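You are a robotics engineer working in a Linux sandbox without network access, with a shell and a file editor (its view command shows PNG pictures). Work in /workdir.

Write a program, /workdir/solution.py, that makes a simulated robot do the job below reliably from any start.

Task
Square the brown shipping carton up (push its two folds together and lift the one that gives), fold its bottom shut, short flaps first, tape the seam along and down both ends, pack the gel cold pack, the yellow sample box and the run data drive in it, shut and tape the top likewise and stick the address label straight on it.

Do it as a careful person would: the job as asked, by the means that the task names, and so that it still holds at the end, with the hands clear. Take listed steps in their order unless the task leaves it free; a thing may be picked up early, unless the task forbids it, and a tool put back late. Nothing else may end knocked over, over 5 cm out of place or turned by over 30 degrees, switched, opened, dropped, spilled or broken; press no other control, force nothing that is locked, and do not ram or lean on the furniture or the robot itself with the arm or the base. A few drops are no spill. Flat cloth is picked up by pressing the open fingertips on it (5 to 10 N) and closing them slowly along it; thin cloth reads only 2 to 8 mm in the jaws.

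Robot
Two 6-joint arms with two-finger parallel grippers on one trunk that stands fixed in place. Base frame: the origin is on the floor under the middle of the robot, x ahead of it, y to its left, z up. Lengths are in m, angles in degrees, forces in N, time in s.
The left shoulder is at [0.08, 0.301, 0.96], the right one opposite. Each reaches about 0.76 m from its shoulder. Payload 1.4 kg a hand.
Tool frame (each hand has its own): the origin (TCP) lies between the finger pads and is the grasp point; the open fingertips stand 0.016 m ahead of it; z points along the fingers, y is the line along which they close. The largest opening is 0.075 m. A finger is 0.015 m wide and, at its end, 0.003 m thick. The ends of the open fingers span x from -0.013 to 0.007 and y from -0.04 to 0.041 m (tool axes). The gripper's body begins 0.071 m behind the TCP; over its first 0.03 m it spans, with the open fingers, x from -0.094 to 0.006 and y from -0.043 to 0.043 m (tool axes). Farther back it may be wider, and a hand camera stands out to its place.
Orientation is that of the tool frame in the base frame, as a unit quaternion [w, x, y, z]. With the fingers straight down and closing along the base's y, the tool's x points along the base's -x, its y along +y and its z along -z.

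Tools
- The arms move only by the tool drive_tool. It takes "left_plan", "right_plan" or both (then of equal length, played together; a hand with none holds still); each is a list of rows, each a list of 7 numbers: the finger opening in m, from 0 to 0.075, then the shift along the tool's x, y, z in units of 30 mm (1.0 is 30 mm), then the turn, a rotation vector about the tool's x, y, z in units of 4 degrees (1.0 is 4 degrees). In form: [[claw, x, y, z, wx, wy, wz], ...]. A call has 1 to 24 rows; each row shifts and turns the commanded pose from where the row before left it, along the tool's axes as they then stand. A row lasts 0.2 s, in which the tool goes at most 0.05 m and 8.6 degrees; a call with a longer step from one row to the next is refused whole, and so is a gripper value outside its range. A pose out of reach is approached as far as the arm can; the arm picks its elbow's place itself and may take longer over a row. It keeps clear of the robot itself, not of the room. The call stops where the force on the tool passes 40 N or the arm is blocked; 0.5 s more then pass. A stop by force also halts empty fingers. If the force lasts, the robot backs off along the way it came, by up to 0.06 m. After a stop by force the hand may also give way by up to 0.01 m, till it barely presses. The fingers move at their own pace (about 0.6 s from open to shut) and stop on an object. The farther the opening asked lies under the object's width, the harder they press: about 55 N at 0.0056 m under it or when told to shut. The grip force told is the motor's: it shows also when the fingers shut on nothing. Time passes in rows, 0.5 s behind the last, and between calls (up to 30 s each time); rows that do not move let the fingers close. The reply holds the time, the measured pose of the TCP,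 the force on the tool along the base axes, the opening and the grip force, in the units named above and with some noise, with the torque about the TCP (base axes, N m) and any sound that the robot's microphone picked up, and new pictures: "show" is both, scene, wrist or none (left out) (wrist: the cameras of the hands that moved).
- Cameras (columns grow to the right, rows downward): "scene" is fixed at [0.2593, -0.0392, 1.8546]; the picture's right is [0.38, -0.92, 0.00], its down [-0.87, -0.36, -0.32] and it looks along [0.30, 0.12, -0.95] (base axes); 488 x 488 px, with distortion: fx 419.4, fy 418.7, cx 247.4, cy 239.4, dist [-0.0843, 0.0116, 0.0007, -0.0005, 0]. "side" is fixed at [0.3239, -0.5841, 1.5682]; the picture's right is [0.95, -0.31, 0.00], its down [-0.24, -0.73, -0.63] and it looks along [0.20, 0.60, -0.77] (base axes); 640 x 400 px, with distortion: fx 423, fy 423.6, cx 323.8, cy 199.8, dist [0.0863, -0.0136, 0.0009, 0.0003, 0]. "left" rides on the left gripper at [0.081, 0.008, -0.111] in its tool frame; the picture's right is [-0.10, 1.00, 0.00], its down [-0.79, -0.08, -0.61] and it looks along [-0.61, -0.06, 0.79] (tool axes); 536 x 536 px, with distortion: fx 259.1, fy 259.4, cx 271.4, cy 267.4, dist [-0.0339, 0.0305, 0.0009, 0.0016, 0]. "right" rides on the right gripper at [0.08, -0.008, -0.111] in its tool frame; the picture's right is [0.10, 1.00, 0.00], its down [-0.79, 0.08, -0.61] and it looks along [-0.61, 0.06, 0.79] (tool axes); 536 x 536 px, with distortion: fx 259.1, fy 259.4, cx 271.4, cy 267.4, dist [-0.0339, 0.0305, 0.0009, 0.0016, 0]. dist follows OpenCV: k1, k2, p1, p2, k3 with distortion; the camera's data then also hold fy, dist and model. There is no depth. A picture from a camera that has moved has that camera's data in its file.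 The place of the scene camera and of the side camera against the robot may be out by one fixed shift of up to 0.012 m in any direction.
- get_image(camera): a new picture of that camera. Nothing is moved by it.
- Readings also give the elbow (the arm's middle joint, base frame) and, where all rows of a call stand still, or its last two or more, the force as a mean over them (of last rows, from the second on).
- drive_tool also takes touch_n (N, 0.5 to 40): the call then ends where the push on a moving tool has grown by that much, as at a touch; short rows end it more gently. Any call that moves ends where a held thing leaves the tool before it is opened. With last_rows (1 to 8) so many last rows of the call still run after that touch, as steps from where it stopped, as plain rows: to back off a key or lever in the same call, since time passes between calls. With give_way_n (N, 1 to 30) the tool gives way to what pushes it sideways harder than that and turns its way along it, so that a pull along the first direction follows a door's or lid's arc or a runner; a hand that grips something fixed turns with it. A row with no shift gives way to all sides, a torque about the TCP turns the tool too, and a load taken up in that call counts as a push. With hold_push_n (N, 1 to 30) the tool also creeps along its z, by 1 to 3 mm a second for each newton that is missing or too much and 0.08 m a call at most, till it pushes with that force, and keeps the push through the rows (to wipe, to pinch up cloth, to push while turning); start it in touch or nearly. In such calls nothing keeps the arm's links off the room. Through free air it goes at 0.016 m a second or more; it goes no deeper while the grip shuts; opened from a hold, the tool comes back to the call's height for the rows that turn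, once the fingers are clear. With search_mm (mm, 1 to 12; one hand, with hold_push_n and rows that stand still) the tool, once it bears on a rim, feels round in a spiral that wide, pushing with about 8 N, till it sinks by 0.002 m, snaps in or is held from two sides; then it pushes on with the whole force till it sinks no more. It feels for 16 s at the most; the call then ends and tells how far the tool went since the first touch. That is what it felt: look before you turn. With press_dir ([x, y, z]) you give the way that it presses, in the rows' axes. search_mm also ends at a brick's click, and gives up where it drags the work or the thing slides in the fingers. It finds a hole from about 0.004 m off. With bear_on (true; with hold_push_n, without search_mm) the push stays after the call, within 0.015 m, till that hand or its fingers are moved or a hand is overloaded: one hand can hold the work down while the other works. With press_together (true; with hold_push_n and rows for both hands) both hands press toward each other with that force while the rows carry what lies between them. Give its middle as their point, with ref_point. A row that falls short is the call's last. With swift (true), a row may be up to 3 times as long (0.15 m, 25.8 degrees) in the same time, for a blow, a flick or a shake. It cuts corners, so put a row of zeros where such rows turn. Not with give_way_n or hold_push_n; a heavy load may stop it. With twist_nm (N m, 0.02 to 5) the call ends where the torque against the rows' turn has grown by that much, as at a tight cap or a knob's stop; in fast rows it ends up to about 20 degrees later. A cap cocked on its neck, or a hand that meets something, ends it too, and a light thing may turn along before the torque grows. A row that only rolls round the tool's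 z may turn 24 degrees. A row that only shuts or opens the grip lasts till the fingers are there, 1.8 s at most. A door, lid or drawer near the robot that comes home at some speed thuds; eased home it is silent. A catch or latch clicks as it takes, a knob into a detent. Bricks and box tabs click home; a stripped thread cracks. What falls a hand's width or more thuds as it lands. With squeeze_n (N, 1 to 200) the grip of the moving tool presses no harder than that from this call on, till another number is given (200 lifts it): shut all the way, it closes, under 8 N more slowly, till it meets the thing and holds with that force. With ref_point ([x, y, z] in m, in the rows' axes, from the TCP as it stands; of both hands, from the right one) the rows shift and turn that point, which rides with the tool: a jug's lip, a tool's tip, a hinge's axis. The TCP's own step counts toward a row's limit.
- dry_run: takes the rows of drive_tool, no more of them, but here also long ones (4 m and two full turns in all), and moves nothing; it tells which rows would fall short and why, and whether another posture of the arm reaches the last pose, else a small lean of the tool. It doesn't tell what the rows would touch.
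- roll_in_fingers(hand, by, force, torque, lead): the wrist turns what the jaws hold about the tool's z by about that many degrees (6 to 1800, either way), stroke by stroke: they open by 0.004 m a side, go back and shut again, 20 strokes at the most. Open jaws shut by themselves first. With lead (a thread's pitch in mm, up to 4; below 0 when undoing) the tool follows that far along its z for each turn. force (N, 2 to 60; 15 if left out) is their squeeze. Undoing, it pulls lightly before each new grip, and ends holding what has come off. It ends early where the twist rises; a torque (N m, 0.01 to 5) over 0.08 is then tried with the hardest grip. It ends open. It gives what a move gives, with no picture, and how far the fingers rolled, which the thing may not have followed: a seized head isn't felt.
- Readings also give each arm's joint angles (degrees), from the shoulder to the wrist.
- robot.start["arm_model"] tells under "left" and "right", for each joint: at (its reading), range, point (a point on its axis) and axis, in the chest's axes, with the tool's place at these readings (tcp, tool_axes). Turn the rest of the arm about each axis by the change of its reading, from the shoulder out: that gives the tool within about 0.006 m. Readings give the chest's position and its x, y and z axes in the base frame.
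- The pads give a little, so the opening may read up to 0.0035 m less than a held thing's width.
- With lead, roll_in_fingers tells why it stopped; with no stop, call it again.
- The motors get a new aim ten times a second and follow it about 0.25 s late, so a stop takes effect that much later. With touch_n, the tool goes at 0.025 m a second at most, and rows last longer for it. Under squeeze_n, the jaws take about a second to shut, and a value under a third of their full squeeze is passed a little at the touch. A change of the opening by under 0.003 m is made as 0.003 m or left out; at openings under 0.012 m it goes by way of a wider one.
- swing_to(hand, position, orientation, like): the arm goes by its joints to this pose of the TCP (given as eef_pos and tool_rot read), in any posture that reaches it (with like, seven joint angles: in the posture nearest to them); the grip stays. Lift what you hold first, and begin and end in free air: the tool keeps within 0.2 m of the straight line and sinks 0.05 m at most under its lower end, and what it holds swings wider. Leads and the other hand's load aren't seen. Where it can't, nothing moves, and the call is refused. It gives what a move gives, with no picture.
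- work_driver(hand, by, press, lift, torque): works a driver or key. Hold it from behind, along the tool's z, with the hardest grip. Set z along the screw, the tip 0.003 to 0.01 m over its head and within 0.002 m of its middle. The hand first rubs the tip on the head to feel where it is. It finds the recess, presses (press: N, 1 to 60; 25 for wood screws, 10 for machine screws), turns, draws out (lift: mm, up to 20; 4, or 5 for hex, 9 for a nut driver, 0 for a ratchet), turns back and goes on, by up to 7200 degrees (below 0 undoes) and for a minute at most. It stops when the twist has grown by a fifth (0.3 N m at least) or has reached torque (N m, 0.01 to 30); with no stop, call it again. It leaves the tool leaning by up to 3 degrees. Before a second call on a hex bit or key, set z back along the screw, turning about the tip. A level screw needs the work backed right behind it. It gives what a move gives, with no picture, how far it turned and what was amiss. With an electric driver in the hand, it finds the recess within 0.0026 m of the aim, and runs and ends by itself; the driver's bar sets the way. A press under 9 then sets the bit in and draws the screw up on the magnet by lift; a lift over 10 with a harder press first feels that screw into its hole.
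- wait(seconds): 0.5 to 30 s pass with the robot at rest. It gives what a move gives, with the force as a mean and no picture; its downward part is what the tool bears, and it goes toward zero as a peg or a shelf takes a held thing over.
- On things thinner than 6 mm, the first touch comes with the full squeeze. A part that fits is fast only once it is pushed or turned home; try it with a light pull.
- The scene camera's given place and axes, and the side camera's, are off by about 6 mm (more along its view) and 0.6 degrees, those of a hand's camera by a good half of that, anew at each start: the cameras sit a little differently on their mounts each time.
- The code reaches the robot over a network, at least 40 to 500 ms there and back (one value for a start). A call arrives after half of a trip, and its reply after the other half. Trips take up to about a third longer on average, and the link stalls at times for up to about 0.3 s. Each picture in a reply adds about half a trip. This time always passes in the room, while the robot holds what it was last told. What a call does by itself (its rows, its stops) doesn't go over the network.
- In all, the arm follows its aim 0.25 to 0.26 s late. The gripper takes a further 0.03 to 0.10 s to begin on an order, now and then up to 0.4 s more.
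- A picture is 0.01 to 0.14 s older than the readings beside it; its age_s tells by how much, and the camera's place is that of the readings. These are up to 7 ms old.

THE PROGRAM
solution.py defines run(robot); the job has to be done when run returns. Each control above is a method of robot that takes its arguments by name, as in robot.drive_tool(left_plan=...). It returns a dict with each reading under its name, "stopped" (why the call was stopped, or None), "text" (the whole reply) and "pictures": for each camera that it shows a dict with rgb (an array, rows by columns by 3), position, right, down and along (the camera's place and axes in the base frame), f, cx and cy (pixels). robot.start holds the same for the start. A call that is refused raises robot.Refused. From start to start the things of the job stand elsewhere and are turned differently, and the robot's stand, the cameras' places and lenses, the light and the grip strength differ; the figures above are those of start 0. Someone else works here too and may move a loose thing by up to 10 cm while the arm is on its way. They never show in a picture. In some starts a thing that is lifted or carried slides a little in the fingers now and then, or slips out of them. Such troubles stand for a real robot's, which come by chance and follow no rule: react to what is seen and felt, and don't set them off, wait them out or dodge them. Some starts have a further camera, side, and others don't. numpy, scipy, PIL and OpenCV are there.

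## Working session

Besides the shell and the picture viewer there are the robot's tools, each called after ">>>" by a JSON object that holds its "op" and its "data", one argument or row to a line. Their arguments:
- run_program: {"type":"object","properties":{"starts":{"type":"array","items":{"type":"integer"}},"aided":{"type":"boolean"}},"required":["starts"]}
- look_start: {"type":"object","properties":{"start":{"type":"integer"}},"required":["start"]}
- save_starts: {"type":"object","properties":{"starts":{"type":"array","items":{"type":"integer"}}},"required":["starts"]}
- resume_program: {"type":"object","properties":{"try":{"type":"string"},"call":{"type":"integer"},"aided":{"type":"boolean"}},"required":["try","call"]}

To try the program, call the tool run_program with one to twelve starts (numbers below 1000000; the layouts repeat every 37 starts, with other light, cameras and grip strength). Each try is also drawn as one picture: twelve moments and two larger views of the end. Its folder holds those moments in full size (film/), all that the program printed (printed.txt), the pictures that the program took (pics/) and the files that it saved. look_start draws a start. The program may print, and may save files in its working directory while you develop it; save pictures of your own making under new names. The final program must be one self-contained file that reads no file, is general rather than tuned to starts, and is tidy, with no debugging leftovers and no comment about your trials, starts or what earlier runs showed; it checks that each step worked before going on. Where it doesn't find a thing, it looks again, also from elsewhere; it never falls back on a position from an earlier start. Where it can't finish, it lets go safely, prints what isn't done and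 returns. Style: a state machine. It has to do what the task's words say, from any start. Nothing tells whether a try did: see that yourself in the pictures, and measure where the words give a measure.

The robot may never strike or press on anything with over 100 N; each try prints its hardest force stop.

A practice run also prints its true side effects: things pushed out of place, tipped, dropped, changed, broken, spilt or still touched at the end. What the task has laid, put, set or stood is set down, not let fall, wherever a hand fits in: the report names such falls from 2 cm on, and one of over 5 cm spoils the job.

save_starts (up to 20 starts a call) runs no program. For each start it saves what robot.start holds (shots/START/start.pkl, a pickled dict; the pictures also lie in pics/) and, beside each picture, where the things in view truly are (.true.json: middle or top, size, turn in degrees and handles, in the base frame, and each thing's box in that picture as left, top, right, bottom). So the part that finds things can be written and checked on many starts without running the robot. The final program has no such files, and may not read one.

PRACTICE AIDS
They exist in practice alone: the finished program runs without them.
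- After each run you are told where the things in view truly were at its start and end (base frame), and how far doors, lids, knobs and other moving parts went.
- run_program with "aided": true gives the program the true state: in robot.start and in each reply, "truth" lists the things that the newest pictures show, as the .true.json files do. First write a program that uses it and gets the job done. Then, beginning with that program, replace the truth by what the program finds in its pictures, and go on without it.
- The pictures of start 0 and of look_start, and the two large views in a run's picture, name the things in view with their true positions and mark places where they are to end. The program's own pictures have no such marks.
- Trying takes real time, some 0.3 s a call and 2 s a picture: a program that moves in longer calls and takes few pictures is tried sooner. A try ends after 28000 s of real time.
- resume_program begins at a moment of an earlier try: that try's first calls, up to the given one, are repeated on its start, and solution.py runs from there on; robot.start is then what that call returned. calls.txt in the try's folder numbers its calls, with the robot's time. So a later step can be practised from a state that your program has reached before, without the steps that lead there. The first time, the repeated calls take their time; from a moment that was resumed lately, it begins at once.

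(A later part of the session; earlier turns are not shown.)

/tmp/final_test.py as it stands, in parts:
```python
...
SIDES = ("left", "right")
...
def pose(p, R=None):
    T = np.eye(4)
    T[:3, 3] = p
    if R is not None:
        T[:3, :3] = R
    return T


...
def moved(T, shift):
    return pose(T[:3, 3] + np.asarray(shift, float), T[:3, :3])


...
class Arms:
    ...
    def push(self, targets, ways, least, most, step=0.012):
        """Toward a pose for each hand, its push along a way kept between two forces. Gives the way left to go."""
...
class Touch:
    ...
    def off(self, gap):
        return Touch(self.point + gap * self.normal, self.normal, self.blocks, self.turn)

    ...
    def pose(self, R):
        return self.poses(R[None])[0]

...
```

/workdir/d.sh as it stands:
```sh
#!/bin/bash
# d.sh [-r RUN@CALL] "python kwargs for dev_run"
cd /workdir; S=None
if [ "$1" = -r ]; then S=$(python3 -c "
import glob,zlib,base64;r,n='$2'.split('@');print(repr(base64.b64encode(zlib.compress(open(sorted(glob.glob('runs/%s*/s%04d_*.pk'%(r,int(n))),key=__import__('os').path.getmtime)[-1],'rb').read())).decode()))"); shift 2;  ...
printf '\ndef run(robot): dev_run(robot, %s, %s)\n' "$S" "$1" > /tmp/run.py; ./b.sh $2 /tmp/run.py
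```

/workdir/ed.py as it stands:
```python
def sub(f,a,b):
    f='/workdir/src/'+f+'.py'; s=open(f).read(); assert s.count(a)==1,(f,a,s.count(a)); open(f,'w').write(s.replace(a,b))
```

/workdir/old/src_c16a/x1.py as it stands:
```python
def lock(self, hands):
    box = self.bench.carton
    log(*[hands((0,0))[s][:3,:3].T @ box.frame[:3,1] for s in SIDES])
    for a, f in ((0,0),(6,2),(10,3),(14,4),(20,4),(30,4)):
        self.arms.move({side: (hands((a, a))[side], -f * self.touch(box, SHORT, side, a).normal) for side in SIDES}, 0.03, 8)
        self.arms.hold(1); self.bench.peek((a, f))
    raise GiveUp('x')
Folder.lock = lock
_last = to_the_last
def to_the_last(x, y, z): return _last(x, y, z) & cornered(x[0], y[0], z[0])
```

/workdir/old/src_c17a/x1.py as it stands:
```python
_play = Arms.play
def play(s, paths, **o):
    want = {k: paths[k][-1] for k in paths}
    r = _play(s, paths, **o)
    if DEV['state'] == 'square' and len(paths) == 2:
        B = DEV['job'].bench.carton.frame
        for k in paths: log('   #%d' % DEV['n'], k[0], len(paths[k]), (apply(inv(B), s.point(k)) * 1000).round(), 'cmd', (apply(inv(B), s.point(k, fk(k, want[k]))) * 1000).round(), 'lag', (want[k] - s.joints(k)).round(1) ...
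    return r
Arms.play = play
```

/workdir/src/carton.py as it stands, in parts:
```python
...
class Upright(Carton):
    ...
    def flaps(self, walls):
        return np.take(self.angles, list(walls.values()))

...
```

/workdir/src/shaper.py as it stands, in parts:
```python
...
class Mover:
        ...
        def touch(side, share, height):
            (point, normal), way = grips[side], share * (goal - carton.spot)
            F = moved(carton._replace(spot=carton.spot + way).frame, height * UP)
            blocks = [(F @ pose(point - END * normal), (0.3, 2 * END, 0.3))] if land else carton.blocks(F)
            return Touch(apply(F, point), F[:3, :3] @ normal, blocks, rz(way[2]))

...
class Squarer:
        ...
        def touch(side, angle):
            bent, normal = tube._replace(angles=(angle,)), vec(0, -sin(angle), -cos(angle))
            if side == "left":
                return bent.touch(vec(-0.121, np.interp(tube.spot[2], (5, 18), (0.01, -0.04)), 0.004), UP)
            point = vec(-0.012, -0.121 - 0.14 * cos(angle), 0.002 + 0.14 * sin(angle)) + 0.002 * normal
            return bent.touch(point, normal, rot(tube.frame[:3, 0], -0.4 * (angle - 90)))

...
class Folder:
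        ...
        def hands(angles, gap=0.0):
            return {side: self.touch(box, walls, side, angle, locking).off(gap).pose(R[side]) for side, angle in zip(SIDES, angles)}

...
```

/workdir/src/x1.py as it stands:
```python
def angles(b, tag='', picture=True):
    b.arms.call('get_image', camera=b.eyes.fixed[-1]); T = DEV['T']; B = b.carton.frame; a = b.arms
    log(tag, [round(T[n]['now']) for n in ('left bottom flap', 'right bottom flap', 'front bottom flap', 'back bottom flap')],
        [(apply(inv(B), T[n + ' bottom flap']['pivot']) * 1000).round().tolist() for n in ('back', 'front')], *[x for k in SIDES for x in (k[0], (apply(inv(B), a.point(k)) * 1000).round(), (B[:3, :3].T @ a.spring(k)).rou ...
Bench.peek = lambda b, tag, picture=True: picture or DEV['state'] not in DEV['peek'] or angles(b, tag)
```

>>> {"op": "resume_program", "data": {
  "try": "104_start274",
  "call": 372,
  "aided": true
}}

```text
start 274: the program ran to its end; ended at 743 s after 96 calls; force stops 0; side effects: none; picture: runs/106_start274/film.png
truly, at the start (base frame, m): brown shipping carton middle [0.516, 0.061, 0.742], turned -77.0 degrees; gel cold pack middle [0.528, 0.516, 0.757], turned -168.0 degrees; brown shipping carton inside top [0.473, 0.051, 0.828], turned -77.0 degrees; yellow sample box middle [0.537, 0.425, 0.765], turned -171.0 degrees; run data drive middle [0.546, 0.333, 0.754], turned -175.0 degrees; address label middle [0.501, -0.457, 0.821], turned -87.0 degrees; brown shipping carton front bottom flap middle [0.425, 0.04, 0.742], turned to 0.0 degrees (shut 90.0, open 0.0); brown shipping carton left bottom flap middle [0.421, 0.075, 0.749], turned to 0.0 degrees (shut 90.0, open 0.0); brown shipping carton back bottom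 flap middle [0.463, -0.125, 0.752], turned to 0.0 degrees (shut 90.0, open 0.0); brown shipping carton right bottom flap middle [0.475, -0.159, 0.745], turned to -0.0 degrees (shut 90.0, open 0.0); brown shipping carton left wall middle [0.508, 0.096, 0.749], turned to 2.0 degrees (shut 90.0, open 0.0); brown shipping carton back wall middle [0.554, -0.104, 0.752], turned to 178.0 degrees (shut 90.0, open 0.0); outgoing goods board middle [0.537, 0.425, 0.742], turned -174.0 degrees; brown shipping carton left top flap middle [0.596, 0.116, 0.749], turned to 0.0 degrees (shut 90.0, open 0.0); brown shipping carton front top flap middle [0.608, 0.083, 0.742], turned to 0.0 degrees (shut 90.0, open 0.0); blue tape gun middle [0.535, -0.301, 0.774], turned 13.0 degrees
truly, at the end (base frame, m): brown shipping carton middle [0.369, -0.179, 0.876], turned -31.0 degrees; gel cold pack middle [0.528, 0.516, 0.757], turned -168.0 degrees; brown shipping carton inside top [0.414, -0.104, 0.921], turned -31.0 degrees; yellow sample box middle [0.537, 0.425, 0.765], turned -171.0 degrees; run data drive middle [0.546, 0.333, 0.754], turned -175.0 degrees; address label middle [0.501, -0.457, 0.821], turned -87.0 degrees; brown shipping carton front bottom flap middle [0.386, -0.15, 0.955], turned to 50.1 degrees (shut 90.0, open 0.0); brown shipping carton left bottom flap middle [0.348, -0.067, 0.922], turned to 91.7 degrees (shut 90.0, open 0.0); brown shipping carton back bottom flap middle [0.463, -0.034, 0.97], turned to 1.5 degrees (shut 90.0, open 0.0); brown shipping carton left wall middle [0.312, -0.043, 0.876], turned to 87.7 degrees (shut 90.0, open 0.0); brown shipping carton back wall middle [0.464, -0.033, 0.876], turned to 92.3 degrees (shut 90.0, open 0.0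); brown shipping carton right bottom flap middle [0.485, -0.145, 0.924], turned to 89.5 degrees (shut 90.0, open 0.0); brown shipping carton front top flap middle [0.37, -0.178, 0.783], turned to 1.5 degrees (shut 90.0, open 0.0); brown shipping carton left top flap middle [0.312, -0.043, 0.787], turned to -0.1 degrees (shut 90.0, open 0.0); brown shipping carton right wall middle [0.521, -0.169, 0.876], turned to 87.7 degrees (shut 90.0, open 0.0); brown shipping carton back top flap middle [0.464, -0.032, 0.783], turned to -1.3 degrees (shut 90.0, open 0.0)
truly, parts that move: brown shipping carton front bottom flap turns from 90 (shut) to 0 (open) degrees: 0 at the start, 0 to 50.3 on the way, 50.1 at the end; brown shipping carton left bottom flap turns from 90 (shut) to 0 (open) degrees: 0 at the start, 0 to 92 on the way, 91.7 at the end; brown shipping carton back bottom flap turns from 90 (shut) to 0 (open) degrees: 0 at the start, 0 to 9.4 on the way, 1.5 at the end; brown shipping carton right bottom flap turns from 90 (shut) to 0 (open) degrees: -0 at the start, -0 to 90.1 on the way, 89.5 at the end; brown shipping carton left wall turns from 90 (shut) to 0 (open) degrees: 2 at the start, 2 to 87.9 on the way, 87.7 at the end; brown shipping carton back wall turns from 90 (shut) to 0 (open) degrees: 178 at the start, 92.1 to 178 on the way, 92.3 at the end; brown shipping carton left top flap turns from 90 (shut) to 0 (open) degrees: 0 at the start, -0.1 to 0 on the way, -0.1 at the end; brown shipping carton front top flap turns from 90 (shut) to 0 (open) degrees: 0 at the start, -2.1 to 11.6 on the way, 1.5 at the end
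```

```bash
cd /workdir; cut -c1-220 runs/106_start274/log.txt
```

```text
STATE long_flaps #372 sim 622 real 0 cpu 1
station [0.44, -0.06, 57.0] 0.874
rating fold the flaps 1.0
glance carton p152 0.868 0.876
[12.0, 56.0] [92, 90, 50, 5] [[79.0, -1.0, 54.0], [-94.0, 4.0, 52.0]] l [79.0, -7.0, 112.0] [-3.0, -0.0, -1.0] r [-98.0, 1.0, 25.0] [-0.0, 1.0, 2.0]
[20.0, 59.0] [92, 90, 50, 7] [[77.0, -2.0, 58.0], [-97.0, 5.0, 52.0]] l [74.0, -6.0, 107.0] [-4.0, -0.0, -1.0] r [-100.0, 1.0, 23.0] [0.0, 1.0, 2.0]
[26.0, 63.0] [92, 90, 50, 8] [[71.0, -2.0, 64.0], [-102.0, 4.0, 52.0]] l [67.0, -6.0, 105.0] [-5.0, -0.0, -1.0] r [-104.0, 1.0, 20.0] [1.0, 1.0, 3.0]
[34.0, 66.0] [92, 90, 50, 8] [[66.0, -1.0, 68.0], [-107.0, 4.0, 52.0]] l [64.0, -6.0, 96.0] [-6.0, -0.0, -2.0] r [-107.0, 2.0, 18.0] [2.0, 2.0, 3.0]
[43.0, 69.0] [92, 90, 50, 6] [[62.0, -1.0, 70.0], [-111.0, 4.0, 51.0]] l [63.0, -8.0, 85.0] [-7.0, -0.0, -2.0] r [-110.0, 2.0, 16.0] [3.0, 1.0, 2.0]
[50.0, 73.0] [92, 90, 50, 3] [[62.0, -2.0, 70.0], [-111.0, 4.0, 51.0]] l [64.0, -8.0, 75.0] [-9.0, -1.0, -3.0] r [-111.0, 1.0, 16.0] [5.0, 1.0, 1.0]
[60.0, 77.0] [92, 90, 50, 3] [[64.0, -2.0, 59.0], [-109.0, 4.0, 51.0]] l [67.0, -8.0, 63.0] [-11.0, -1.0, -4.0] r [-111.0, 1.0, 16.0] [6.0, 1.0, 0.0]
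[76.0, 83.0] [92, 90, 50, 1] [[65.0, -2.0, 52.0], [-108.0, 4.0, 51.0]] l [67.0, -8.0, 51.0] [-11.0, -2.0, -7.0] r [-111.0, 2.0, 14.0] [8.0, 1.0, -0.0]
[87.0, 90.0] [92, 90, 50, 1] [[65.0, -2.0, 52.0], [-108.0, 4.0, 51.0]] l [69.0, -8.0, 51.0] [-10.0, -4.0, -13.0] r [-111.0, 2.0, 14.0] [9.0, 1.0, -1.0]
[88.0, 90.0] [92, 90, 50, 1] [[65.0, -2.0, 52.0], [-108.0, 4.0, 52.0]] l [69.0, -7.0, 50.0] [-10.0, -4.0, -18.0] r [-111.0, 2.0, 14.0] [10.0, 1.0, -1.0]
reached [87.973, 0.0]
SEE p166 Inverted [0.413, -0.087, 54.092] [2.0, 87.0, 49.0, 91.0] 0.83 sk -1 | in [0.408, -0.086, 0.921, 54.0] tilt 90 wall 88 b [92, 90, 50, 2] t [0, 0, 0, -1]
!! standing left [2.749, 87.623, 48.885, 91.608]
STATE long_flaps #407 sim 660 real 84 cpu 3
station [0.44, -0.08, 54.0] 0.829
rating move the carton 1.0
glance carton p170 0.898 0.897
SEE p174 Inverted [0.436, -0.084, 56.561] [3.0, 82.0, 50.0, 91.0] 0.84 sk -3 | in [0.432, -0.082, 0.921, 57.0] tilt 90 wall 88 b [92, 90, 50, 1] t [0, None, 0, -1]
rating fold the flaps 1.0
glance carton p178 0.864 0.87
[12.0, 56.0] [92, 90, 50, 3] [[79.0, -2.0, 60.0], [-95.0, 4.0, 52.0]] l [78.0, -7.0, 118.0] [-2.0, 0.0, -1.0] r [-99.0, 1.0, 25.0] [2.0, -1.0, -2.0]
[19.0, 59.0] [92, 90, 50, 5] [[76.0, -7.0, 66.0], [-97.0, 5.0, 52.0]] l [72.0, -6.0, 112.0] [-3.0, -0.0, -1.0] r [-99.0, 1.0, 25.0] [3.0, -0.0, -1.0]
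[22.0, 62.0] [92, 90, 50, 6] [[74.0, -1.0, 76.0], [-98.0, 4.0, 50.0]] l [69.0, -7.0, 110.0] [-5.0, -0.0, -2.0] r [-99.0, 1.0, 23.0] [3.0, 0.0, -0.0]
[25.0, 64.0] [92, 90, 50, 6] [[72.0, -1.0, 74.0], [-100.0, 4.0, 50.0]] l [67.0, -7.0, 105.0] [-6.0, -0.0, -3.0] r [-101.0, 2.0, 22.0] [3.0, 0.0, 0.0]
[30.0, 65.0] [92, 90, 50, 8] [[70.0, -1.0, 70.0], [-101.0, 4.0, 50.0]] l [64.0, -6.0, 102.0] [-7.0, -1.0, -4.0] r [-103.0, 3.0, 20.0] [4.0, -0.0, -1.0]
[35.0, 67.0] [92, 90, 50, 9] [[68.0, -2.0, 68.0], [-104.0, 5.0, 49.0]] l [63.0, -7.0, 96.0] [-9.0, -0.0, -5.0] r [-105.0, 3.0, 19.0] [5.0, -0.0, -1.0]
[43.0, 70.0] [92, 90, 50, 9] [[66.0, -5.0, 64.0], [-107.0, 7.0, 50.0]] l [61.0, -8.0, 87.0] [-9.0, 0.0, -5.0] r [-108.0, 5.0, 15.0] [7.0, -1.0, -1.0]
[48.0, 73.0] [92, 90, 50, 9] [[67.0, -7.0, 56.0], [-106.0, 9.0, 50.0]] l [63.0, -10.0, 79.0] [-10.0, -0.0, -6.0] r [-108.0, 6.0, 15.0] [9.0, -1.0, -2.0]
[53.0, 76.0] [92, 90, 50, 9] [[69.0, -8.0, 52.0], [-104.0, 8.0, 51.0]] l [66.0, -11.0, 71.0] [-11.0, -0.0, -7.0] r [-107.0, 8.0, 14.0] [9.0, -0.0, -0.0]
[70.0, 80.0] [92, 90, 50, 2] [[67.0, -6.0, 52.0], [-106.0, 12.0, 52.0]] l [66.0, -7.0, 54.0] [-11.0, 1.0, -7.0] r [-110.0, 9.0, 12.0] [9.0, -0.0, -1.0]
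[80.0, 87.0] [92, 90, 50, 7] [[67.0, -6.0, 52.0], [-106.0, 12.0, 52.0]] l [66.0, -7.0, 54.0] [-9.0, -2.0, -10.0] r [-110.0, 10.0, 11.0] [9.0, -0.0, -0.0]
[86.0, 90.0] [92, 90, 50, 9] [[67.0, -6.0, 52.0], [-106.0, 12.0, 52.0]] l [67.0, -6.0, 53.0] [-8.0, -3.0, -15.0] r [-110.0, 9.0, 11.0] [9.0, -0.0, -1.0]
[87.0, 90.0] [92, 90, 50, 9] [[67.0, -6.0, 52.0], [-106.0, 12.0, 52.0]] l [67.0, -5.0, 52.0] [-8.0, -1.0, -17.0] r [-110.0, 10.0, 11.0] [9.0, -0.0, -1.0]
reached [87.379, 0.0]
SEE p195 Inverted [0.42, -0.106, 58.938] [5.0, 79.0, 50.0, 91.0] 0.85 sk -1 | in [0.414, -0.104, 0.921, 59.0] tilt 90 wall 88 b [92, 90, 50, 2] t [0, 0, 2, -1]
STATE long_flaps #468 sim 741 real 229 cpu 8
END long_flaps #468 real 229
```

```bash
cd /workdir; cat src/rig.py
```

```text
class GiveUp(Exception):
    """The job can't be carried on."""


    """A step has to be begun anew."""


def read_pose(reply, side):
    w, x, y, z = reply[side + "_tool_rot"]
    return pose(reply[side + "_eef_pos"], Rotation.from_quat([x, y, z, w]).as_matrix())


def other_side(side):
    return SIDES[side == "left"]


def both(make):
    return {side: make(side) for side in SIDES}


def aside(side):
    return pose((0.2, 0.52 * SIGN[side], 1.02), aim(60 * SIGN[side], 10))


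def paces(A, B, step, turn):
    """In how many steps of at most this length and turn one pose is reached from the other."""
    D = inv(A) @ B
    return max(1, math.ceil(max(np.linalg.norm(D[:3, 3]) / step, angle_of(D[:3, :3]) / turn) - 1e-6))


class Arms:
    """Moves both arms through poses in the base frame, allowing for their softness and friction."""

    def __init__(self, robot, room):
        self.robot, self.room, self.reply = robot, room, robot.start
        self.told, self.sent = both(self.joints), both(lambda side: read_pose(self.reply, side))
        self.claw = both(lambda side: 0.075)
        self.tip = both(lambda side: TIP)
        self.weight = both(lambda side: (0.0, TIP))
        self.lead = both(lambda side: np.zeros(6))
        self.trim = both(lambda side: np.zeros(6))
        self.unsure = set()
        self.heard = []

    def at(self, side):
        return fk(side, self.joints(side))

    def aimed(self, side):
        return fk(side, self.told[side])

    def force(self, side):
        return np.array(self.reply[side + "_wrist_force"], float)

    def width(self, side):
        return self.reply[side + "_grip_width"]

    def joints(self, side):
        return np.delete(self.reply[side + "_joint angles"], 2)

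    def balls(self, side):
        return self.room.balls(side, self.joints(side), self.width(side))

    def point(self, side, T=None):
        """Where the working point of a hand is: the fingers' ends or the tip of what it holds."""
        return apply(self.at(side) if T is None else T, self.tip[side])

    def carry(self, side, balls=(), weight=0.0, middle=TIP, tip=TIP):
        """Note what a hand holds, in its tool frame."""
        self.room.load[side] = np.reshape(balls, (-1, 4))
        self.weight[side], self.tip[side] = (weight, middle), tip

    def emptied(self, side):
        return self.weight[side][0] > 0 and self.width(side) < 0.012

    def call(self, name, **arguments):
        reply = getattr(self.robot, name)(**arguments)
        self.heard += [line for line in reply["text"].split("\n") if "heard" in line]
        if name != "get_image":
            self.reply = reply
        return reply

    def past_friction(self, side, q):
        """A command, led on by the dead band of each joint in the way that the joint turns."""
        band = STICTION * (1 + 0.12 * self.weight[side][0])
        self.lead[side] = np.clip(self.lead[side] + 2 * (q - self.told[side]), -band, band)
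        self.told[side] = q
        return fk(side, np.clip(q + self.lead[side], Q_LOW + vec(0, 0, 24, 0, 0, 0), Q_HIGH), AS_READ)

    def row(self, side, T):
        step, self.sent[side] = inv(self.sent[side]) @ T, T
        return [float(v) for v in (self.claw[side], *(step[:3, 3] / 0.03), *(np.degrees(rotvec(step[:3, :3])) / 4))]

    def note_halt(self, sides, marks):
        """A row that fell just short stays the command, with its push; otherwise the command is where the hands are."""
        shortfall = re.search(r"\(row (\d+):[^)]*?short by ([\d.]+) m", self.reply["text"])
        if shortfall and float(shortfall[2]) < 0.013 and not self.reply["stopped"]:
            self.told, self.sent = marks[int(shortfall[1]) - 1]
        else:
            for side in sides:
                self.told[side], self.sent[side] = self.joints(side), read_pose(self.reply, side)
        self.unsure.update(SIDES)

    def play(self, paths, **options):
        """One row for each set of joint angles. False if the arms were stopped or fell short."""
        rows, marks = {side: [] for side in paths}, []
        for i in range(max(len(path) for path in paths.values())):
            legs = {side: (self.sent[side], self.past_friction(side, path[min(i, len(path) - 1)]))
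                    for side, path in paths.items()}
            count = max(paces(a, b, 0.0495, 8.5) for a, b in legs.values())
            for k in range(count):
                for side, (a, b) in legs.items():
                    rows[side].append(self.row(side, blend(a, b, (k + 1) / count)))
                marks.append((dict(self.told), dict(self.sent)))
        for first in range(0, len(marks), 24):
            reply = self.call("drive_tool", **{side + "_plan": rows[side][first:first + 24] for side in rows}, **options)
            short = reply["stopped"] or "out of reach" in reply["text"]
            if short:
                self.note_halt(paths, marks[first:])
            if "left the tool" in reply["text"] and any(weight for weight, _ in self.weight.values()):
                self.hold(1.5)
            if any(map(self.emptied, SIDES)):
                raise Again("a thing has slipped out of the fingers")
            if short:
                return False
        return True

    def braced(self, side, q, force=(0, 0, 0)):
        """What to tell the soft joints so that they stand at q with their load, the working point pushing with a force."""
        (weight, middle), T = self.weight[side], fk(side, q)
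        loads = [(np.asarray(force, float), self.point(side, T)), (weight * UP, apply(T, middle))]
        wrench = sum(np.r_[f, np.cross(p - T[:3, 3], f)] for f, p in loads)
        return q + self.trim[side] + np.degrees(jacobian(side, q).T @ wrench / STIFFNESS)

    def command(self, side, T, force=(0, 0, 0)):
        return fk(side, self.braced(side, ik(side, T)[0], force))

    def move(self, targets, step=0.02, turn=6.0, **options):
        """Straight through a pose or a list of poses for each hand, keeping pace; a pose may come with a force."""
        stages = {side: [self.command(side, *(t if isinstance(t, tuple) else (t,))) for t in (T if isinstance(T, list) else [T])]
                  for side, T in targets.items()}
        paths = {side: [self.aimed(side)] for side in stages}
        for i in range(max(len(poses) for poses in stages.values())):
            legs = {side: (paths[side][-1], poses[min(i, len(poses) - 1)]) for side, poses in stages.items()}
            count = max(paces(a, b, step, turn) for a, b in legs.values())
            for side, (a, b) in legs.items():
                paths[side] += [blend(a, b, (k + 1) / count) for k in range(count)]
        arrived = self.play({side: ik_rows(side, np.array(path[1:]))[0] for side, path in paths.items()}, **options)
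        if not arrived and any(words in self.reply["text"] for words in ("passed its limit", "was blocked")):
            raise Again("a hand met something hard")
        return arrived

    def left_over(self, targets):
        return {side: self.point(side, T) - self.point(side) for side, T in targets.items()}

    def settle(self, targets, within=0.003, tries=2):
        """In free air, bring the hands to these poses as the readings have them."""
        self.move(targets)
        for _ in range(tries):
            astray = {side: targets[side] for side, v in self.left_over(targets).items() if np.linalg.norm(v) > within}
            if not astray:
                break
            for side, T in astray.items():
                self.trim[side] += 0.8 * np.clip(ik(side, T)[0] - self.joints(side), -3, 3)
            self.move(astray)

    def spring(self, side):
        """The force with which the working point bears on things, judged by how far the joints lag."""
        q = self.joints(side)
        free = self.braced(side, q)
        give = np.array([self.braced(side, q, f) - free for f in np.eye(3)]) / STICTION
        return np.linalg.solve(give @ give.T + 0.005 * np.eye(3), give @ ((self.told[side] - free) / STICTION))

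    def softness(self, side, way):
        """How far the working point yields along a way for each newton."""
        q = self.joints(side)
        return np.radians(self.braced(side, q, way) - self.braced(side, q)) ** 2 @ STIFFNESS

    def push(self, targets, ways, least, most, step=0.012):
        """Toward a pose for each hand, its push along a way kept between two forces. Gives the way left to go."""
        stages = {}
        for side, T in targets.items():
            way = unit(ways[side])
            push, soft = np.clip(self.spring(side) @ way, least, most), self.softness(side, way)
            ahead = self.left_over(targets)[side] @ way
            stages[side] = moved(T, way * (np.clip(ahead, (least - push) * soft, (most - push) * soft) - ahead)), push * way
        self.move(stages, step)
        return {side: v @ unit(ways[side]) for side, v in self.left_over(targets).items()}

    def follow(self, targets, most):
        """To a pose for each hand, keeping up the force that it meets, to a limit. Gives the longest way left."""
        forces = {side: self.spring(side) for side in targets}
        self.move({side: (targets[side], f * min(1, most / (np.linalg.norm(f) + 1e-9))) for side, f in forces.items()}, 0.012)
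        return max(np.linalg.norm(v) for v in self.left_over(targets).values())

    def relax(self, *sides):
        self.move({side: self.at(side) for side in sides}, 0.012)

    def hold(self, seconds):
        self.call("wait", seconds=max(0.5, seconds))

    def grip(self, side, opening, **options):
        self.claw[side] = opening
        return self.play({side: [self.told[side]]}, **options)

    def anchor(self, side):
        """After a stop the commanded pose is known only roughly: set it afresh, in free air."""
        q = np.clip(ik(side, self.sent[side], AS_READ)[0], Q_LOW + 1, Q_HIGH - 1)
        T = fk(side, q, AS_READ)
        x, y, z, w = Rotation.from_matrix(T[:3, :3]).as_quat()
        try:
            self.call("swing_to", hand=side, position=T[:3, 3].tolist(), orientation=[w, x, y, z],
                      like=np.insert(q, 2, 0).tolist())
        except self.robot.Refused:
            return
        self.sent[side] = T
        self.unsure.discard(side)

    def route(self, side, goal, speed):
        start = np.clip(self.joints(side), Q_LOW, Q_HIGH)
        opening = max(self.claw[side], self.width(side))
        nodes = self.room.route(side, start, ik(side, goal)[0], opening, self.balls(other_side(side)))
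        if nodes is None:
            return None
        Q = np.vstack([np.linspace(a, b, int(np.abs(b - a).max() / 0.5) + 2) for a, b in zip(nodes, nodes[1:])])
        T = arm_points(side, Q)[4]
        turns = np.degrees(np.linalg.norm(rotvec(T[1:, :3, :3] @ T[:-1, :3, :3].transpose(0, 2, 1)), axis=1))
        effort = np.maximum.reduce([np.linalg.norm(np.diff(T[:, :3, 3], axis=0), axis=1) / 0.042, turns / 7.2,
                                    np.abs(np.diff(Q, axis=0)).max(1) / 10])
        gone = np.r_[0, np.cumsum(effort * (1 + 0.1 * self.weight[side][0]) / speed + 1e-9)]
        strides = np.minimum(1, 0.3 * np.arange(math.ceil(gone[-1] + 1.2), 0, -1))
        marks = gone[-1] * np.cumsum(strides) / strides.sum()
        return np.column_stack([np.interp(marks, gone, Q[:, j]) for j in range(6)])

    def go(self, targets, speed=1.0):
        """Through free air to a pose for each hand, round whatever is in the way; an arm makes way for the other."""
        stuck = self.travel(targets, speed)
        if stuck:
            log('!! making way for', stuck) #D
            other = other_side(stuck)
            if any(self.travel(some, speed) for some in ({other: aside(other)}, {stuck: targets[stuck]}, targets)):
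                raise Again("there is no free way for the %s arm" % stuck)

    def travel(self, targets, speed):
        """Gives an arm for which there is no way, if any."""
        targets, stops = dict(targets), 0
        while targets:
            routes = {side: self.route(side, T, speed) for side, T in targets.items()}
            routes = {side: Q for side, Q in routes.items() if Q is not None}
            if not routes:
                return min(targets)
            if len(routes) == 2:
                count = max(len(Q) for Q in routes.values())
                left, right = (routes[side][np.minimum(np.arange(count), len(routes[side]) - 1)] for side in SIDES)
                moving = self.room.balls("right", right, self.claw["right"])
                if self.room.clearance("left", left, self.claw["left"], moving, skip=("",)).min() < 0.02 or stops:
                    del routes[SIDES[stops - 1]]
            for side in routes:
                self.trim[side] = np.zeros(6)
            arrived = self.play({side: [self.braced(side, q) for q in Q] for side, Q in routes.items()})
            if not arrived and any(paces(self.at(side), targets[side], 0.02, 6) > 1 for side in routes):
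                stops, speed = stops + 1, speed * 0.6
                if stops == 3:
                    raise Again("an arm was stopped on its way")
                continue
            for side in routes:
                del targets[side]
                if side in self.unsure:
                    self.anchor(side)
        return None
```

```bash
cd /workdir; cat src/job.py; cat src/touch.py | head -120
```

```text
class Job:
    """The state machine: each state does one step, checks it, and names the next state."""

    def __init__(self, robot):
        self.bench = bench = Bench(robot)
        self.arms, self.mover, self.folder, self.gun = bench.arms, Mover(bench), Folder(bench), Gun(bench)
        self.squarer, self.taper, self.packer, self.labeller = Squarer(bench), Taper(bench, self.gun), Packer(bench), Labeller(bench)
        self.visits, self.broken_off, self.uncreased, self.setbacks = Counter(), None, SIDES, 0
        self.to_do = ["square the carton up", "shut and tape its bottom", *("pack the " + name for name in SIZES),
                      "shut and tape its top", "stick the label on", "put the tape gun back"]

    def tick_off(self, part):
        if part in self.to_do:
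            self.to_do.remove(part)
            self.visits, self.setbacks = Counter(), 0

    def survey(self):
        self.bench.survey()
        return "square"

    def square(self):
        angle = self.bench.carton.angles[0]
        if angle < 30:
            self.squarer.make_room()
            self.squarer.open(min(1.3, 0.9 + 0.1 * self.visits["square"]))
        elif angle < 84:
            self.squarer.bend()
        else:
            self.tick_off("square the carton up")
            return "stand_up"
        return "square"

    def foldable(self, x):
        """How well the open tube stands at a spot for its first folds."""
        return min(self.folder.plan(Inverted(x, (0,) * 4), SHORT, locking)[0] for locking in (True, False))

    def stand_up(self):
        lying = self.bench.carton
        goal, _ = self.mover.station(lambda x: min(self.foldable(x), self.mover.plan_tip(x)[0]), range(-10, 41, 5))
        self.mover.tip(goal)
        return "lock_walls" if self.bench.see_carton(Inverted(goal, (0,) * 4), lying).HEIGHT else "square"

    def lock_walls(self):
        """The short flaps are bent in between the long ones, where they keep the walls square."""
        self.mover.bring(self.foldable, range(-10, 41, 5))
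        self.folder.fold(SHORT, vec(66, 66))
        return "lock_walls" if self.bench.carton.is_loose() else "short_flaps"

    def short_flaps(self):
        """The short flaps are bent far in, so that they spring back no higher than level."""
        box = self.bench.carton
        next_up = SIDES if box.LEGS else self.uncreased[-1:]
        if not box.LEGS and self.packer.jutting(next_up[0])[0] > self.free_jut():
            return "shift_goods"
        self.mover.bring(lambda x: self.folder.plan(box._replace(spot=x), SHORT)[0], range(-10, 41, 5))
        reached = self.folder.fold(SHORT, vec(*(158 if side in next_up else 118 for side in SIDES)))
        lacks = np.maximum(151 - reached, np.minimum(82 - self.bench.carton.flaps(SHORT), 8))
        self.uncreased = [side for side, lack in zip(SIDES, lacks) if side in self.uncreased and lack > 3 * self.setbacks]
        self.setbacks += any(side in self.uncreased for side in next_up)
        return "short_flaps" if self.uncreased else "long_flaps"

    def free_jut(self):
        """How far the goods may reach from the middle toward a short flap that is to swing past it."""
        return 0.049 - 0.005 * self.setbacks

    def shift_goods(self):
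        box, (_, name) = self.bench.carton, self.packer.jutting(self.uncreased[-1])
        self.mover.bring(lambda x: min(1.5 * self.packer.plan_shift(box._replace(spot=x), self.packer.tops[name])[0],
                                       self.folder.plan(box._replace(spot=x), SHORT)[0]), range(-10, 41, 5))
        self.packer.shift(self.uncreased[-1], self.free_jut())
        return "short_flaps"

    def long_flaps(self):
        box = self.bench.carton
        self.mover.bring(lambda x: min(self.taper.plan(box._replace(spot=x))[0], self.folder.plan(box._replace(spot=x), LONG)[0]),
                         range(42, 82, 3), self.taper.limits)
        if self.bench.carton.flaps(LONG).min() > 36:
            return "take_gun"
        jammed = self.folder.fold(LONG, vec(90, 90)).min() < 60 and self.bench.carton.flaps(LONG).max() < 25
        self.uncreased, self.setbacks = SIDES, self.setbacks + jammed
        return "short_flaps" if jammed else "long_flaps"

    def take_gun(self):
        """A gun that can't be taken the other way round where it lies is first laid where it can."""
        if self.gun.park is None:
            self.gun.find_park()
        if self.gun.in_hand() or self.gun.ratings(self.bench.sight("tape gun", "right")[None], REVERSED).max() < 0:
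            self.gun.lay(self.gun.park)
            return "take_gun"
        self.gun.take(REVERSED)
        return "tape"

    def tape(self):
        if not self.gun.in_hand():
            return "take_gun"
        self.gun.measure()
        if self.gun.droop() > Gun.MOST_DROOP or self.taper.plan(self.bench.carton)[0] < -0.05 * self.visits["tape"]:
            self.gun.lay(self.gun.park)
            return "long_flaps"
        self.taper.tape()
        return "park_gun"

    def park_gun(self):
        self.gun.lay(self.gun.park)
        box = self.bench.see_carton()
        if box.flaps(LONG).min() < 70 or not self.taper.holds():
            return "long_flaps"
        self.tick_off("shut and tape its " + ("bottom" if box.LEGS else "top"))
        return "turn_over" if box.LEGS else "take_label"

    def handy(self, x):
        """How well the open carton stands at a spot for being packed and for its first folds."""
        box = Upright(x, (0,) * 4)
        return min(self.packer.rating(box), self.folder.plan(box, SHORT)[0])

    def turn_over(self):
        """Lifted between two fingertips near its open end, the carton swings upright by its own weight."""
        box, grips = self.bench.carton, both(lambda side: on_wall(SHORT[side], -0.033, -SIGN[side] * 0.007))
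        lift, land = TABLE + vec(0.1825, Upright.HEIGHT + 0.033) - apply(box.frame, grips["left"][0])[2]
        self.mover.bring(lambda x: self.mover.plan(grips, x, lift, land, box._replace(spot=x))[0], range(10, 46, 5))
        goal, _ = self.mover.station(lambda x: min(0.55 + 0.3 * self.handy(x), self.mover.plan(grips, x, lift, land)[0]),
                                     range(-10, 66, 5))
        self.mover.convey(grips, goal, 6.5, lift, land)
        self.bench.note_carton(Upright(goal, (0,) * 4))
        return "turn_over" if self.bench.see_way_up().LEGS else "pack"

    def pack(self):
        for name in self.packer.contents():
            self.tick_off("pack the " + name)
        if len(self.packer.packed) == len(SIZES):
            self.packer.see_tops()
            return "short_flaps"
        if "left" in self.bench.held:
            self.packer.place()
        else:
            self.mover.bring(self.handy, range(-10, 41, 5))
            self.bench.stand_aside("right")
            self.packer.fetch()
        return "pack"

    def take_label(self):
        box, pinch = self.bench.carton, self.labeller.plan_draw()[1]
        self.mover.bring(lambda x: self.labeller.plan(box._replace(spot=x), pinch)[0], range(10, 82, 5))
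        self.labeller.draw()
        return "lay_label"

    def lay_label(self):
        if self.labeller.lay(1.2 ** (self.visits["lay_label"] - 1)):
            return "stick_label"
        return "lay_label" if "right" in self.bench.held else "take_label"

    def stick_label(self):
        self.labeller.stick()
        if self.labeller.on_carton() is None:
            self.labeller.hold(self.labeller.pinch)
            return "lay_label"
        self.tick_off("stick the label on")
        return "tidy"

    def tidy(self):
        self.bench.stand_aside("left")
        if not self.gun.put_back():
            return "tidy"
        self.tick_off("put the tape gun back")
        self.bench.stand_aside("right")
        return "done"

    def recover(self):
        self.bench.withdraw()
        if self.bench.carton is not None:
            self.bench.see_carton()
        return self.broken_off

    def step(self, state):
        self.visits[state] += 1
        if self.visits[state] > 12:
            raise GiveUp("the step %s didn't succeed" % state)
        try:
            return getattr(self, state)()
        except Again as reason:
            log('!! again', str(reason)); DEV['again'] -= 1 #D
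            if DEV['again'] < 0: raise #D
            if state != "recover":
                self.broken_off = state
            return "recover"

    def give_up(self):
        """Set down whatever is held and leave with open hands, as far as each of these can still be done."""
        for act in (self.bench.withdraw, self.packer.put_back, self.tidy, *(lambda side=side: self.bench.let_go(side, 0.075) for side in SIDES)):
            try:
                act()
            except (GiveUp, Again, self.arms.robot.Refused) as reason:
                print("While letting go:", reason)


def run(robot):
    job, state = Job(robot), "survey"
    try:
        while state != "done":
            state = job.step(state)
        print("The carton is packed, taped and labelled.")
    except (GiveUp, robot.Refused) as reason:
        job.give_up()
        print("Stopped because %s. Not done: %s." % (reason, ", ".join(job.to_do) or "nothing"))


TIP_CORNERS = np.array([(x, y, 0.016) for x in (-0.009, 0.006) for y in (-0.003, 0.003)])
ATTITUDES = np.array([aim(yaw, pitch) @ rz(roll) for pitch in range(0, 101, 10)
                      for yaw in np.arange(-180, 180, 12 / max(sin(pitch), 1 / 30)) for roll in range(0, 360, 20)])


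def poses(points, R):
    T = np.tile(np.eye(4), (len(R), 1, 1))
    T[:, :3, :3], T[:, :3, 3] = R, points
    return T


def touching(R, point, normal):
    """Tool poses, one for each orientation, that have the foremost corner of the shut fingers on a surface."""
    corners = TIP_CORNERS @ R.transpose(0, 2, 1)
    depth = -corners @ normal
    weight = np.exp((depth - depth.max(1, keepdims=True)) / 0.001)
    return poses(point - (corners * weight[..., None]).sum(1) / weight.sum(1, keepdims=True), R)


class Touch:
    """A place for the fingertips on a surface, with the carton's blocks then and how the hand has turned by then."""

    def __init__(self, point, normal, blocks=None, turn=np.eye(3)):
        self.point, self.normal, self.blocks, self.turn = point, unit(normal), blocks, turn

    def off(self, gap):
        return Touch(self.point + gap * self.normal, self.normal, self.blocks, self.turn)

    def poses(self, R):
        return touching(self.turn @ R, self.point, self.normal)

    def pose(self, R):
        return self.poses(R[None])[0]

    def pressed(self, R, push, lift=0.0):
        return self.pose(R), lift * UP - push * self.normal


def rate(room, side, stacks, opening, blocks=None, others=None, touch=("carton",), skip=()):
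    """For each candidate, how well the arm takes all of its poses: 1 with ample reach and room, below 0 not at all."""
    kept = room.blocks
    solved = [ik_rows(side, T) for T in stacks]
    value = np.min([margin for _, margin in solved], 0) / 15
    for i, (Q, _) in enumerate(solved):
        alive = value > min(0.0, value.max() - 0.3)
        if blocks and blocks[i]:
            room.swap("carton", blocks[i])
        gap = room.clearance(side, Q[alive], opening, others[i] if others else None, skip, touch)
        value[alive] = np.minimum(value[alive], gap / 0.02)
        value[~alive] -= 1
    room.blocks = kept
    return np.minimum(value, 1)


def anyhow(x, y, z):
    return z > -0.1


def to_the_last(x, y, z):
    """At the last touch the slanting backs of the fingers are still clear of the surface."""
    return (z > -0.1) & (z[-1] > np.maximum(-x[-1], 0) + 0.22)


def end_on(x, y, z):
    """The soft ends of the fingers bear: they take card along, but creep under a lasting load."""
    return (z > 0.7) & (np.abs(y) < 0.2)


def cornered(x, y, z):
    """A hard corner of a finger bears: it has less friction, but doesn't creep."""
    return (np.abs(y) > 0.9 * z) & (np.abs(y) < 1.38 * z) & (np.abs(x) > 0.2)


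def cornered_at_first(x, y, z):
    return cornered(x[:3], y[:3], z[:3]).all(0) & (z > 0.1)


def candidates(room, side, touches, now, manner, others=None):
    """The orientations in which the shut fingers best follow these touches, best first, with ratings and likings."""
    facing = np.array([-t.normal @ t.turn @ ATTITUDES for t in touches])
    usable = manner(*facing.transpose(2, 0, 1)).all(0)
    R, square = ATTITUDES[usable], facing[:, usable, 2].min(0)
    value = rate(room, side, [t.poses(R) for t in touches], 0.0, [t.blocks for t in touches], others, ("carton", "table"))
    liking = 0.6 * np.minimum(square, 0.7) + 0.05 * np.einsum("nij,ij->n", R, now)
    order = np.argsort(-value - liking)
    kept = np.r_[order[:16], order[16:80:4], order[80:272:12]]
    return R[kept], value[kept], liking[kept]


def attitudes(arms, touches, manner=anyhow):
    """An orientation for each hand, with the two arms clear of each other, and their rating."""
    R, value, liking = zip(*(candidates(arms.room, side, touches[side], arms.at(side)[:3, :3], manner) for side in SIDES))
    value = np.minimum.outer(*value)
    for pair in zip(*(touches[side] for side in SIDES)):
        (a, a_radii), (b, b_radii) = (shy(arms.room.balls(side, ik_rows(side, touch.poses(some))[0], 0.0))
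                                      for side, touch, some in zip(SIDES, pair, R))
        gaps = apart((np.repeat(a, len(b), 0), a_radii), (np.tile(b, (len(a), 1, 1)), b_radii))
        value = np.minimum(value, gaps.reshape(value.shape) / 0.02)
    i, j = np.unravel_index(np.argmax(1.5 * value + np.add.outer(*liking)), value.shape)
    return {"left": R[0][i], "right": R[1][j]}, value[i, j]


def best_spot(spots, limits, costs, rating, patience=45):
    """The spot whose rating less its cost is highest, and that rating. Ratings take time; each is capped by its limit."""
    bounds, rated = np.minimum(limits, 0.8), {}
    for _ in range(patience):
        i = np.argmax(bounds - costs)
        if i in rated:
            break
        value = rating(spots[i])
        rated[i] = min(value, limits[i])
        bounds = np.minimum(bounds, max(value, -1) + np.linalg.norm((spots - spots[i]) / (0.04, 0.03, 10), axis=1))
    i = max(rated, key=lambda i: min(rated[i], 0.8) - costs[i])
    return spots[i], rated[i]


def grid(*ranges):
    return np.stack(np.meshgrid(*ranges), -1).reshape(-1, len(ranges)).astype(float)
```

```bash
cd /workdir; PYTHONPATH=. python3 - <<'E'
from ed import sub
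sub('shaper','''        Against a prop both hands bear down as well, or the carton would tip over it."""''','''        A prop keeps ahead of the bending hand, and both bear down as well, or the carton would tip over it."""''')
sub('shaper','''            arms.push({side: moved(T, slid[side] * flaps[side][:, 2]) for side, T in hands(angles).items()},''','''            leads = dict(zip(walls, ~bending * np.interp(reached[bending].min(), (20, 50), (0.024, 0))))
            arms.push({side: moved(T, flaps[side] @ (-leads[side], 0, slid[side])) for side, T in hands(angles).items()},''')
E
./d.sh -r 104_start274@372 "again=12, most=5, stop=('take_gun',), peek=('long_flaps',)" src/x1.py
```

```text
(no output)
```

>>> {"op": "resume_program", "data": {
  "try": "104_start274",
  "call": 372,
  "aided": true
}}

```text
start 274: the program ran to its end; ended at 666 s after 41 calls; force stops 0; side effects: none; picture: runs/107_start274/film.png
truly, at the start (base frame, m): brown shipping carton middle [0.516, 0.061, 0.742], turned -77.0 degrees; gel cold pack middle [0.528, 0.516, 0.757], turned -168.0 degrees; brown shipping carton inside top [0.473, 0.051, 0.828], turned -77.0 degrees; yellow sample box middle [0.537, 0.425, 0.765], turned -171.0 degrees; run data drive middle [0.546, 0.333, 0.754], turned -175.0 degrees; address label middle [0.501, -0.457, 0.821], turned -87.0 degrees; brown shipping carton front bottom flap middle [0.425, 0.04, 0.742], turned to 0.0 degrees (shut 90.0, open 0.0); brown shipping carton left bottom flap middle [0.421, 0.075, 0.749], turned to 0.0 degrees (shut 90.0, open 0.0); brown shipping carton back bottom flap middle [0.463, -0.125, 0.752], turned to 0.0 degrees (shut 90.0, open 0.0); brown shipping carton right bottom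 flap middle [0.475, -0.159, 0.745], turned to -0.0 degrees (shut 90.0, open 0.0); brown shipping carton left wall middle [0.508, 0.096, 0.749], turned to 2.0 degrees (shut 90.0, open 0.0); brown shipping carton back wall middle [0.554, -0.104, 0.752], turned to 178.0 degrees (shut 90.0, open 0.0); outgoing goods board middle [0.537, 0.425, 0.742], turned -174.0 degrees; brown shipping carton left top flap middle [0.596, 0.116, 0.749], turned to 0.0 degrees (shut 90.0, open 0.0); brown shipping carton front top flap middle [0.608, 0.083, 0.742], turned to 0.0 degrees (shut 90.0, open 0.0); blue tape gun middle [0.535, -0.301, 0.774], turned 13.0 degrees
truly, at the end (base frame, m): brown shipping carton middle [0.366, -0.146, 0.876], turned -39.0 degrees; gel cold pack middle [0.528, 0.516, 0.757], turned -168.0 degrees; brown shipping carton inside top [0.421, -0.079, 0.921], turned -39.0 degrees; yellow sample box middle [0.537, 0.425, 0.765], turned -171.0 degrees; run data drive middle [0.546, 0.333, 0.754], turned -175.0 degrees; address label middle [0.501, -0.457, 0.821], turned -87.0 degrees; brown shipping carton front bottom flap middle [0.387, -0.12, 0.955], turned to 50.2 degrees (shut 90.0, open 0.0); brown shipping carton left wall middle [0.329, -0.004, 0.876], turned to 87.7 degrees (shut 90.0, open 0.0); brown shipping carton left bottom flap middle [0.361, -0.033, 0.922], turned to 92.0 degrees (shut 90.0, open 0.0); brown shipping carton back bottom flap middle [0.459, -0.041, 0.955], turned to 50.6 degrees (shut 90.0, open 0.0); brown shipping carton right bottom flap middle [0.485, -0.129, 0.923], turned to 90.0 degrees (shut 90.0, open 0.0); brown shipping carton left top flap middle [0.329, -0.004, 0.787], turned to -0.1 degrees (shut 90.0, open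 0.0); brown shipping carton back wall middle [0.48, -0.015, 0.876], turned to 92.3 degrees (shut 90.0, open 0.0); brown shipping carton front top flap middle [0.367, -0.145, 0.783], turned to 1.9 degrees (shut 90.0, open 0.0); brown shipping carton right wall middle [0.518, -0.157, 0.876], turned to 87.7 degrees (shut 90.0, open 0.0); brown shipping carton back top flap middle [0.48, -0.015, 0.783], turned to 0.2 degrees (shut 90.0, open 0.0)
truly, parts that move: brown shipping carton front bottom flap turns from 90 (shut) to 0 (open) degrees: 0 at the start, 0 to 50.3 on the way, 50.2 at the end; brown shipping carton left bottom flap turns from 90 (shut) to 0 (open) degrees: 0 at the start, 0 to 92 on the way, 92 at the end; brown shipping carton back bottom flap turns from 90 (shut) to 0 (open) degrees: 0 at the start, 0 to 90.3 on the way, 50.6 at the end; brown shipping carton right bottom flap turns from 90 (shut) to 0 (open) degrees: -0 at the start, -0 to 90.1 on the way, 90 at the end; brown shipping carton left wall turns from 90 (shut) to 0 (open) degrees: 2 at the start, 2 to 87.7 on the way, 87.7 at the end; brown shipping carton back wall turns from 90 (shut) to 0 (open) degrees: 178 at the start, 92.3 to 178 on the way, 92.3 at the end; brown shipping carton left top flap turns from 90 (shut) to 0 (open) degrees: 0 at the start, -0.1 to 0 on the way, -0.1 at the end; brown shipping carton front top flap turns from 90 (shut) to 0 (open) degrees: 0 at the start, -0.4 to 14.3 on the way, 1.9 at the end
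```

```bash
cd /workdir; cut -c1-220 runs/107_start274/log.txt
```

```text
STATE long_flaps #372 sim 622 real 0 cpu 1
station [0.44, -0.06, 57.0] 0.874
rating fold the flaps 1.0
glance carton p152 0.868 0.876
[14.0, 56.0] [92, 90, 50, 5] [[78.0, -19.0, 79.0], [-90.0, 5.0, 50.0]] l [77.0, -8.0, 113.0] [-2.0, 0.0, -1.0] r [-90.0, 6.0, 14.0] [0.0, 1.0, 2.0]
[12.0, 60.0] [92, 90, 50, 8] [[85.0, -18.0, 77.0], [-86.0, 4.0, 50.0]] l [79.0, -11.0, 113.0] [-5.0, 0.0, -2.0] r [-84.0, 6.0, 11.0] [4.0, -0.0, -1.0]
[13.0, 59.0] [92, 90, 50, 10] [[85.0, -17.0, 76.0], [-85.0, 5.0, 50.0]] l [78.0, -10.0, 112.0] [-7.0, 1.0, -2.0] r [-83.0, 6.0, 12.0] [6.0, -1.0, -2.0]
[15.0, 59.0] [92, 90, 50, 12] [[85.0, -17.0, 76.0], [-85.0, 5.0, 50.0]] l [77.0, -10.0, 110.0] [-8.0, 1.0, -3.0] r [-82.0, 6.0, 12.0] [8.0, -0.0, -3.0]
[16.0, 60.0] [92, 90, 50, 13] [[86.0, -17.0, 76.0], [-84.0, 5.0, 50.0]] l [77.0, -11.0, 107.0] [-10.0, 1.0, -4.0] r [-82.0, 7.0, 12.0] [10.0, -0.0, -3.0]
[17.0, 61.0] [92, 90, 50, 15] [[86.0, -17.0, 75.0], [-84.0, 4.0, 50.0]] l [78.0, -11.0, 105.0] [-12.0, 0.0, -6.0] r [-81.0, 6.0, 12.0] [10.0, -0.0, -3.0]
[21.0, 61.0] [92, 90, 50, 18] [[86.0, -17.0, 73.0], [-84.0, 5.0, 50.0]] l [76.0, -11.0, 99.0] [-13.0, 1.0, -6.0] r [-82.0, 7.0, 11.0] [11.0, -0.0, -3.0]
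[30.0, 63.0] [92, 90, 50, 33] [[86.0, -17.0, 72.0], [-85.0, 5.0, 50.0]] l [70.0, -10.0, 94.0] [-13.0, 1.0, -7.0] r [-82.0, 8.0, 10.0] [11.0, 0.0, -2.0]
[44.0, 67.0] [92, 90, 50, 40] [[77.0, -15.0, 68.0], [-94.0, 6.0, 48.0]] l [58.0, -9.0, 88.0] [-11.0, 1.0, -7.0] r [-93.0, 10.0, 7.0] [9.0, 0.0, 0.0]
[54.0, 74.0] [92, 90, 50, 42] [[64.0, -18.0, 64.0], [-106.0, 10.0, 47.0]] l [46.0, -11.0, 85.0] [-9.0, 1.0, -8.0] r [-105.0, 13.0, 7.0] [6.0, 1.0, 3.0]
[66.0, 80.0] [92, 90, 50, 50] [[63.0, -19.0, 52.0], [-109.0, 9.0, 50.0]] l [44.0, -13.0, 72.0] [-8.0, 0.0, -9.0] r [-112.0, 12.0, 10.0] [5.0, 0.0, 2.0]
[80.0, 85.0] [92, 90, 50, 76] [[63.0, -19.0, 52.0], [-109.0, 9.0, 50.0]] l [39.0, -12.0, 62.0] [-6.0, 1.0, -10.0] r [-112.0, 12.0, 11.0] [5.0, 0.0, 2.0]
[90.0, 90.0] [92, 90, 50, 90] [[65.0, -19.0, 52.0], [-107.0, 9.0, 51.0]] l [40.0, -12.0, 53.0] [-4.0, 1.0, -11.0] r [-109.0, 11.0, 13.0] [4.0, 0.0, 2.0]
reached [89.717, 0.0]
SEE p169 Inverted [0.426, -0.08, 50.946] [50.0, 81.0, 50.0, 92.0] 0.82 sk -1 | in [0.421, -0.079, 0.921, 51.0] tilt 90 wall 88 b [92, 90, 50, 51] t [0, 0, 2, 0]
STATE long_flaps #413 sim 664 real 91 cpu 3
station [0.44, -0.08, 51.0] 0.934
STATE take_gun #413 sim 664 real 92 cpu 5
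END take_gun #413 real 92
```

```bash
cd /workdir; PYTHONPATH=. python3 - <<'E'
from ed import sub
sub('shaper','''            leads = dict(zip(walls, ~bending * np.interp(reached[bending].min(), (20, 50), (0.024, 0))))
            arms.push({side: moved(T, flaps[side] @ (-leads[side], 0, slid[side])) for side, T in hands(angles).items()},''','''            leads = ~bending * np.interp(reached[bending].min(), (20, 70), (0.024, 0.01))
            arms.push({side: moved(T, slid[side] * flaps[side][:, 2]) for side, T in hands(angles, -leads).items()},''')
sub('shaper','''        def hands(angles, gap=0.0):
            return {side: self.touch(box, walls, side, angle, locking).off(gap).pose(R[side]) for side, angle in zip(SIDES, angles)}
''','''        def hands(angles, gaps=0.0):
            return {side: self.touch(box, walls, side, angle, locking).off(gap).pose(R[side])
                    for side, angle, gap in zip(SIDES, angles, np.broadcast_to(gaps, 2))}
''')
E
./d.sh -r 104_start274@372 "again=12, most=5, stop=('take_gun',), peek=('long_flaps',)" src/x1.py
```

```text
(no output)
```

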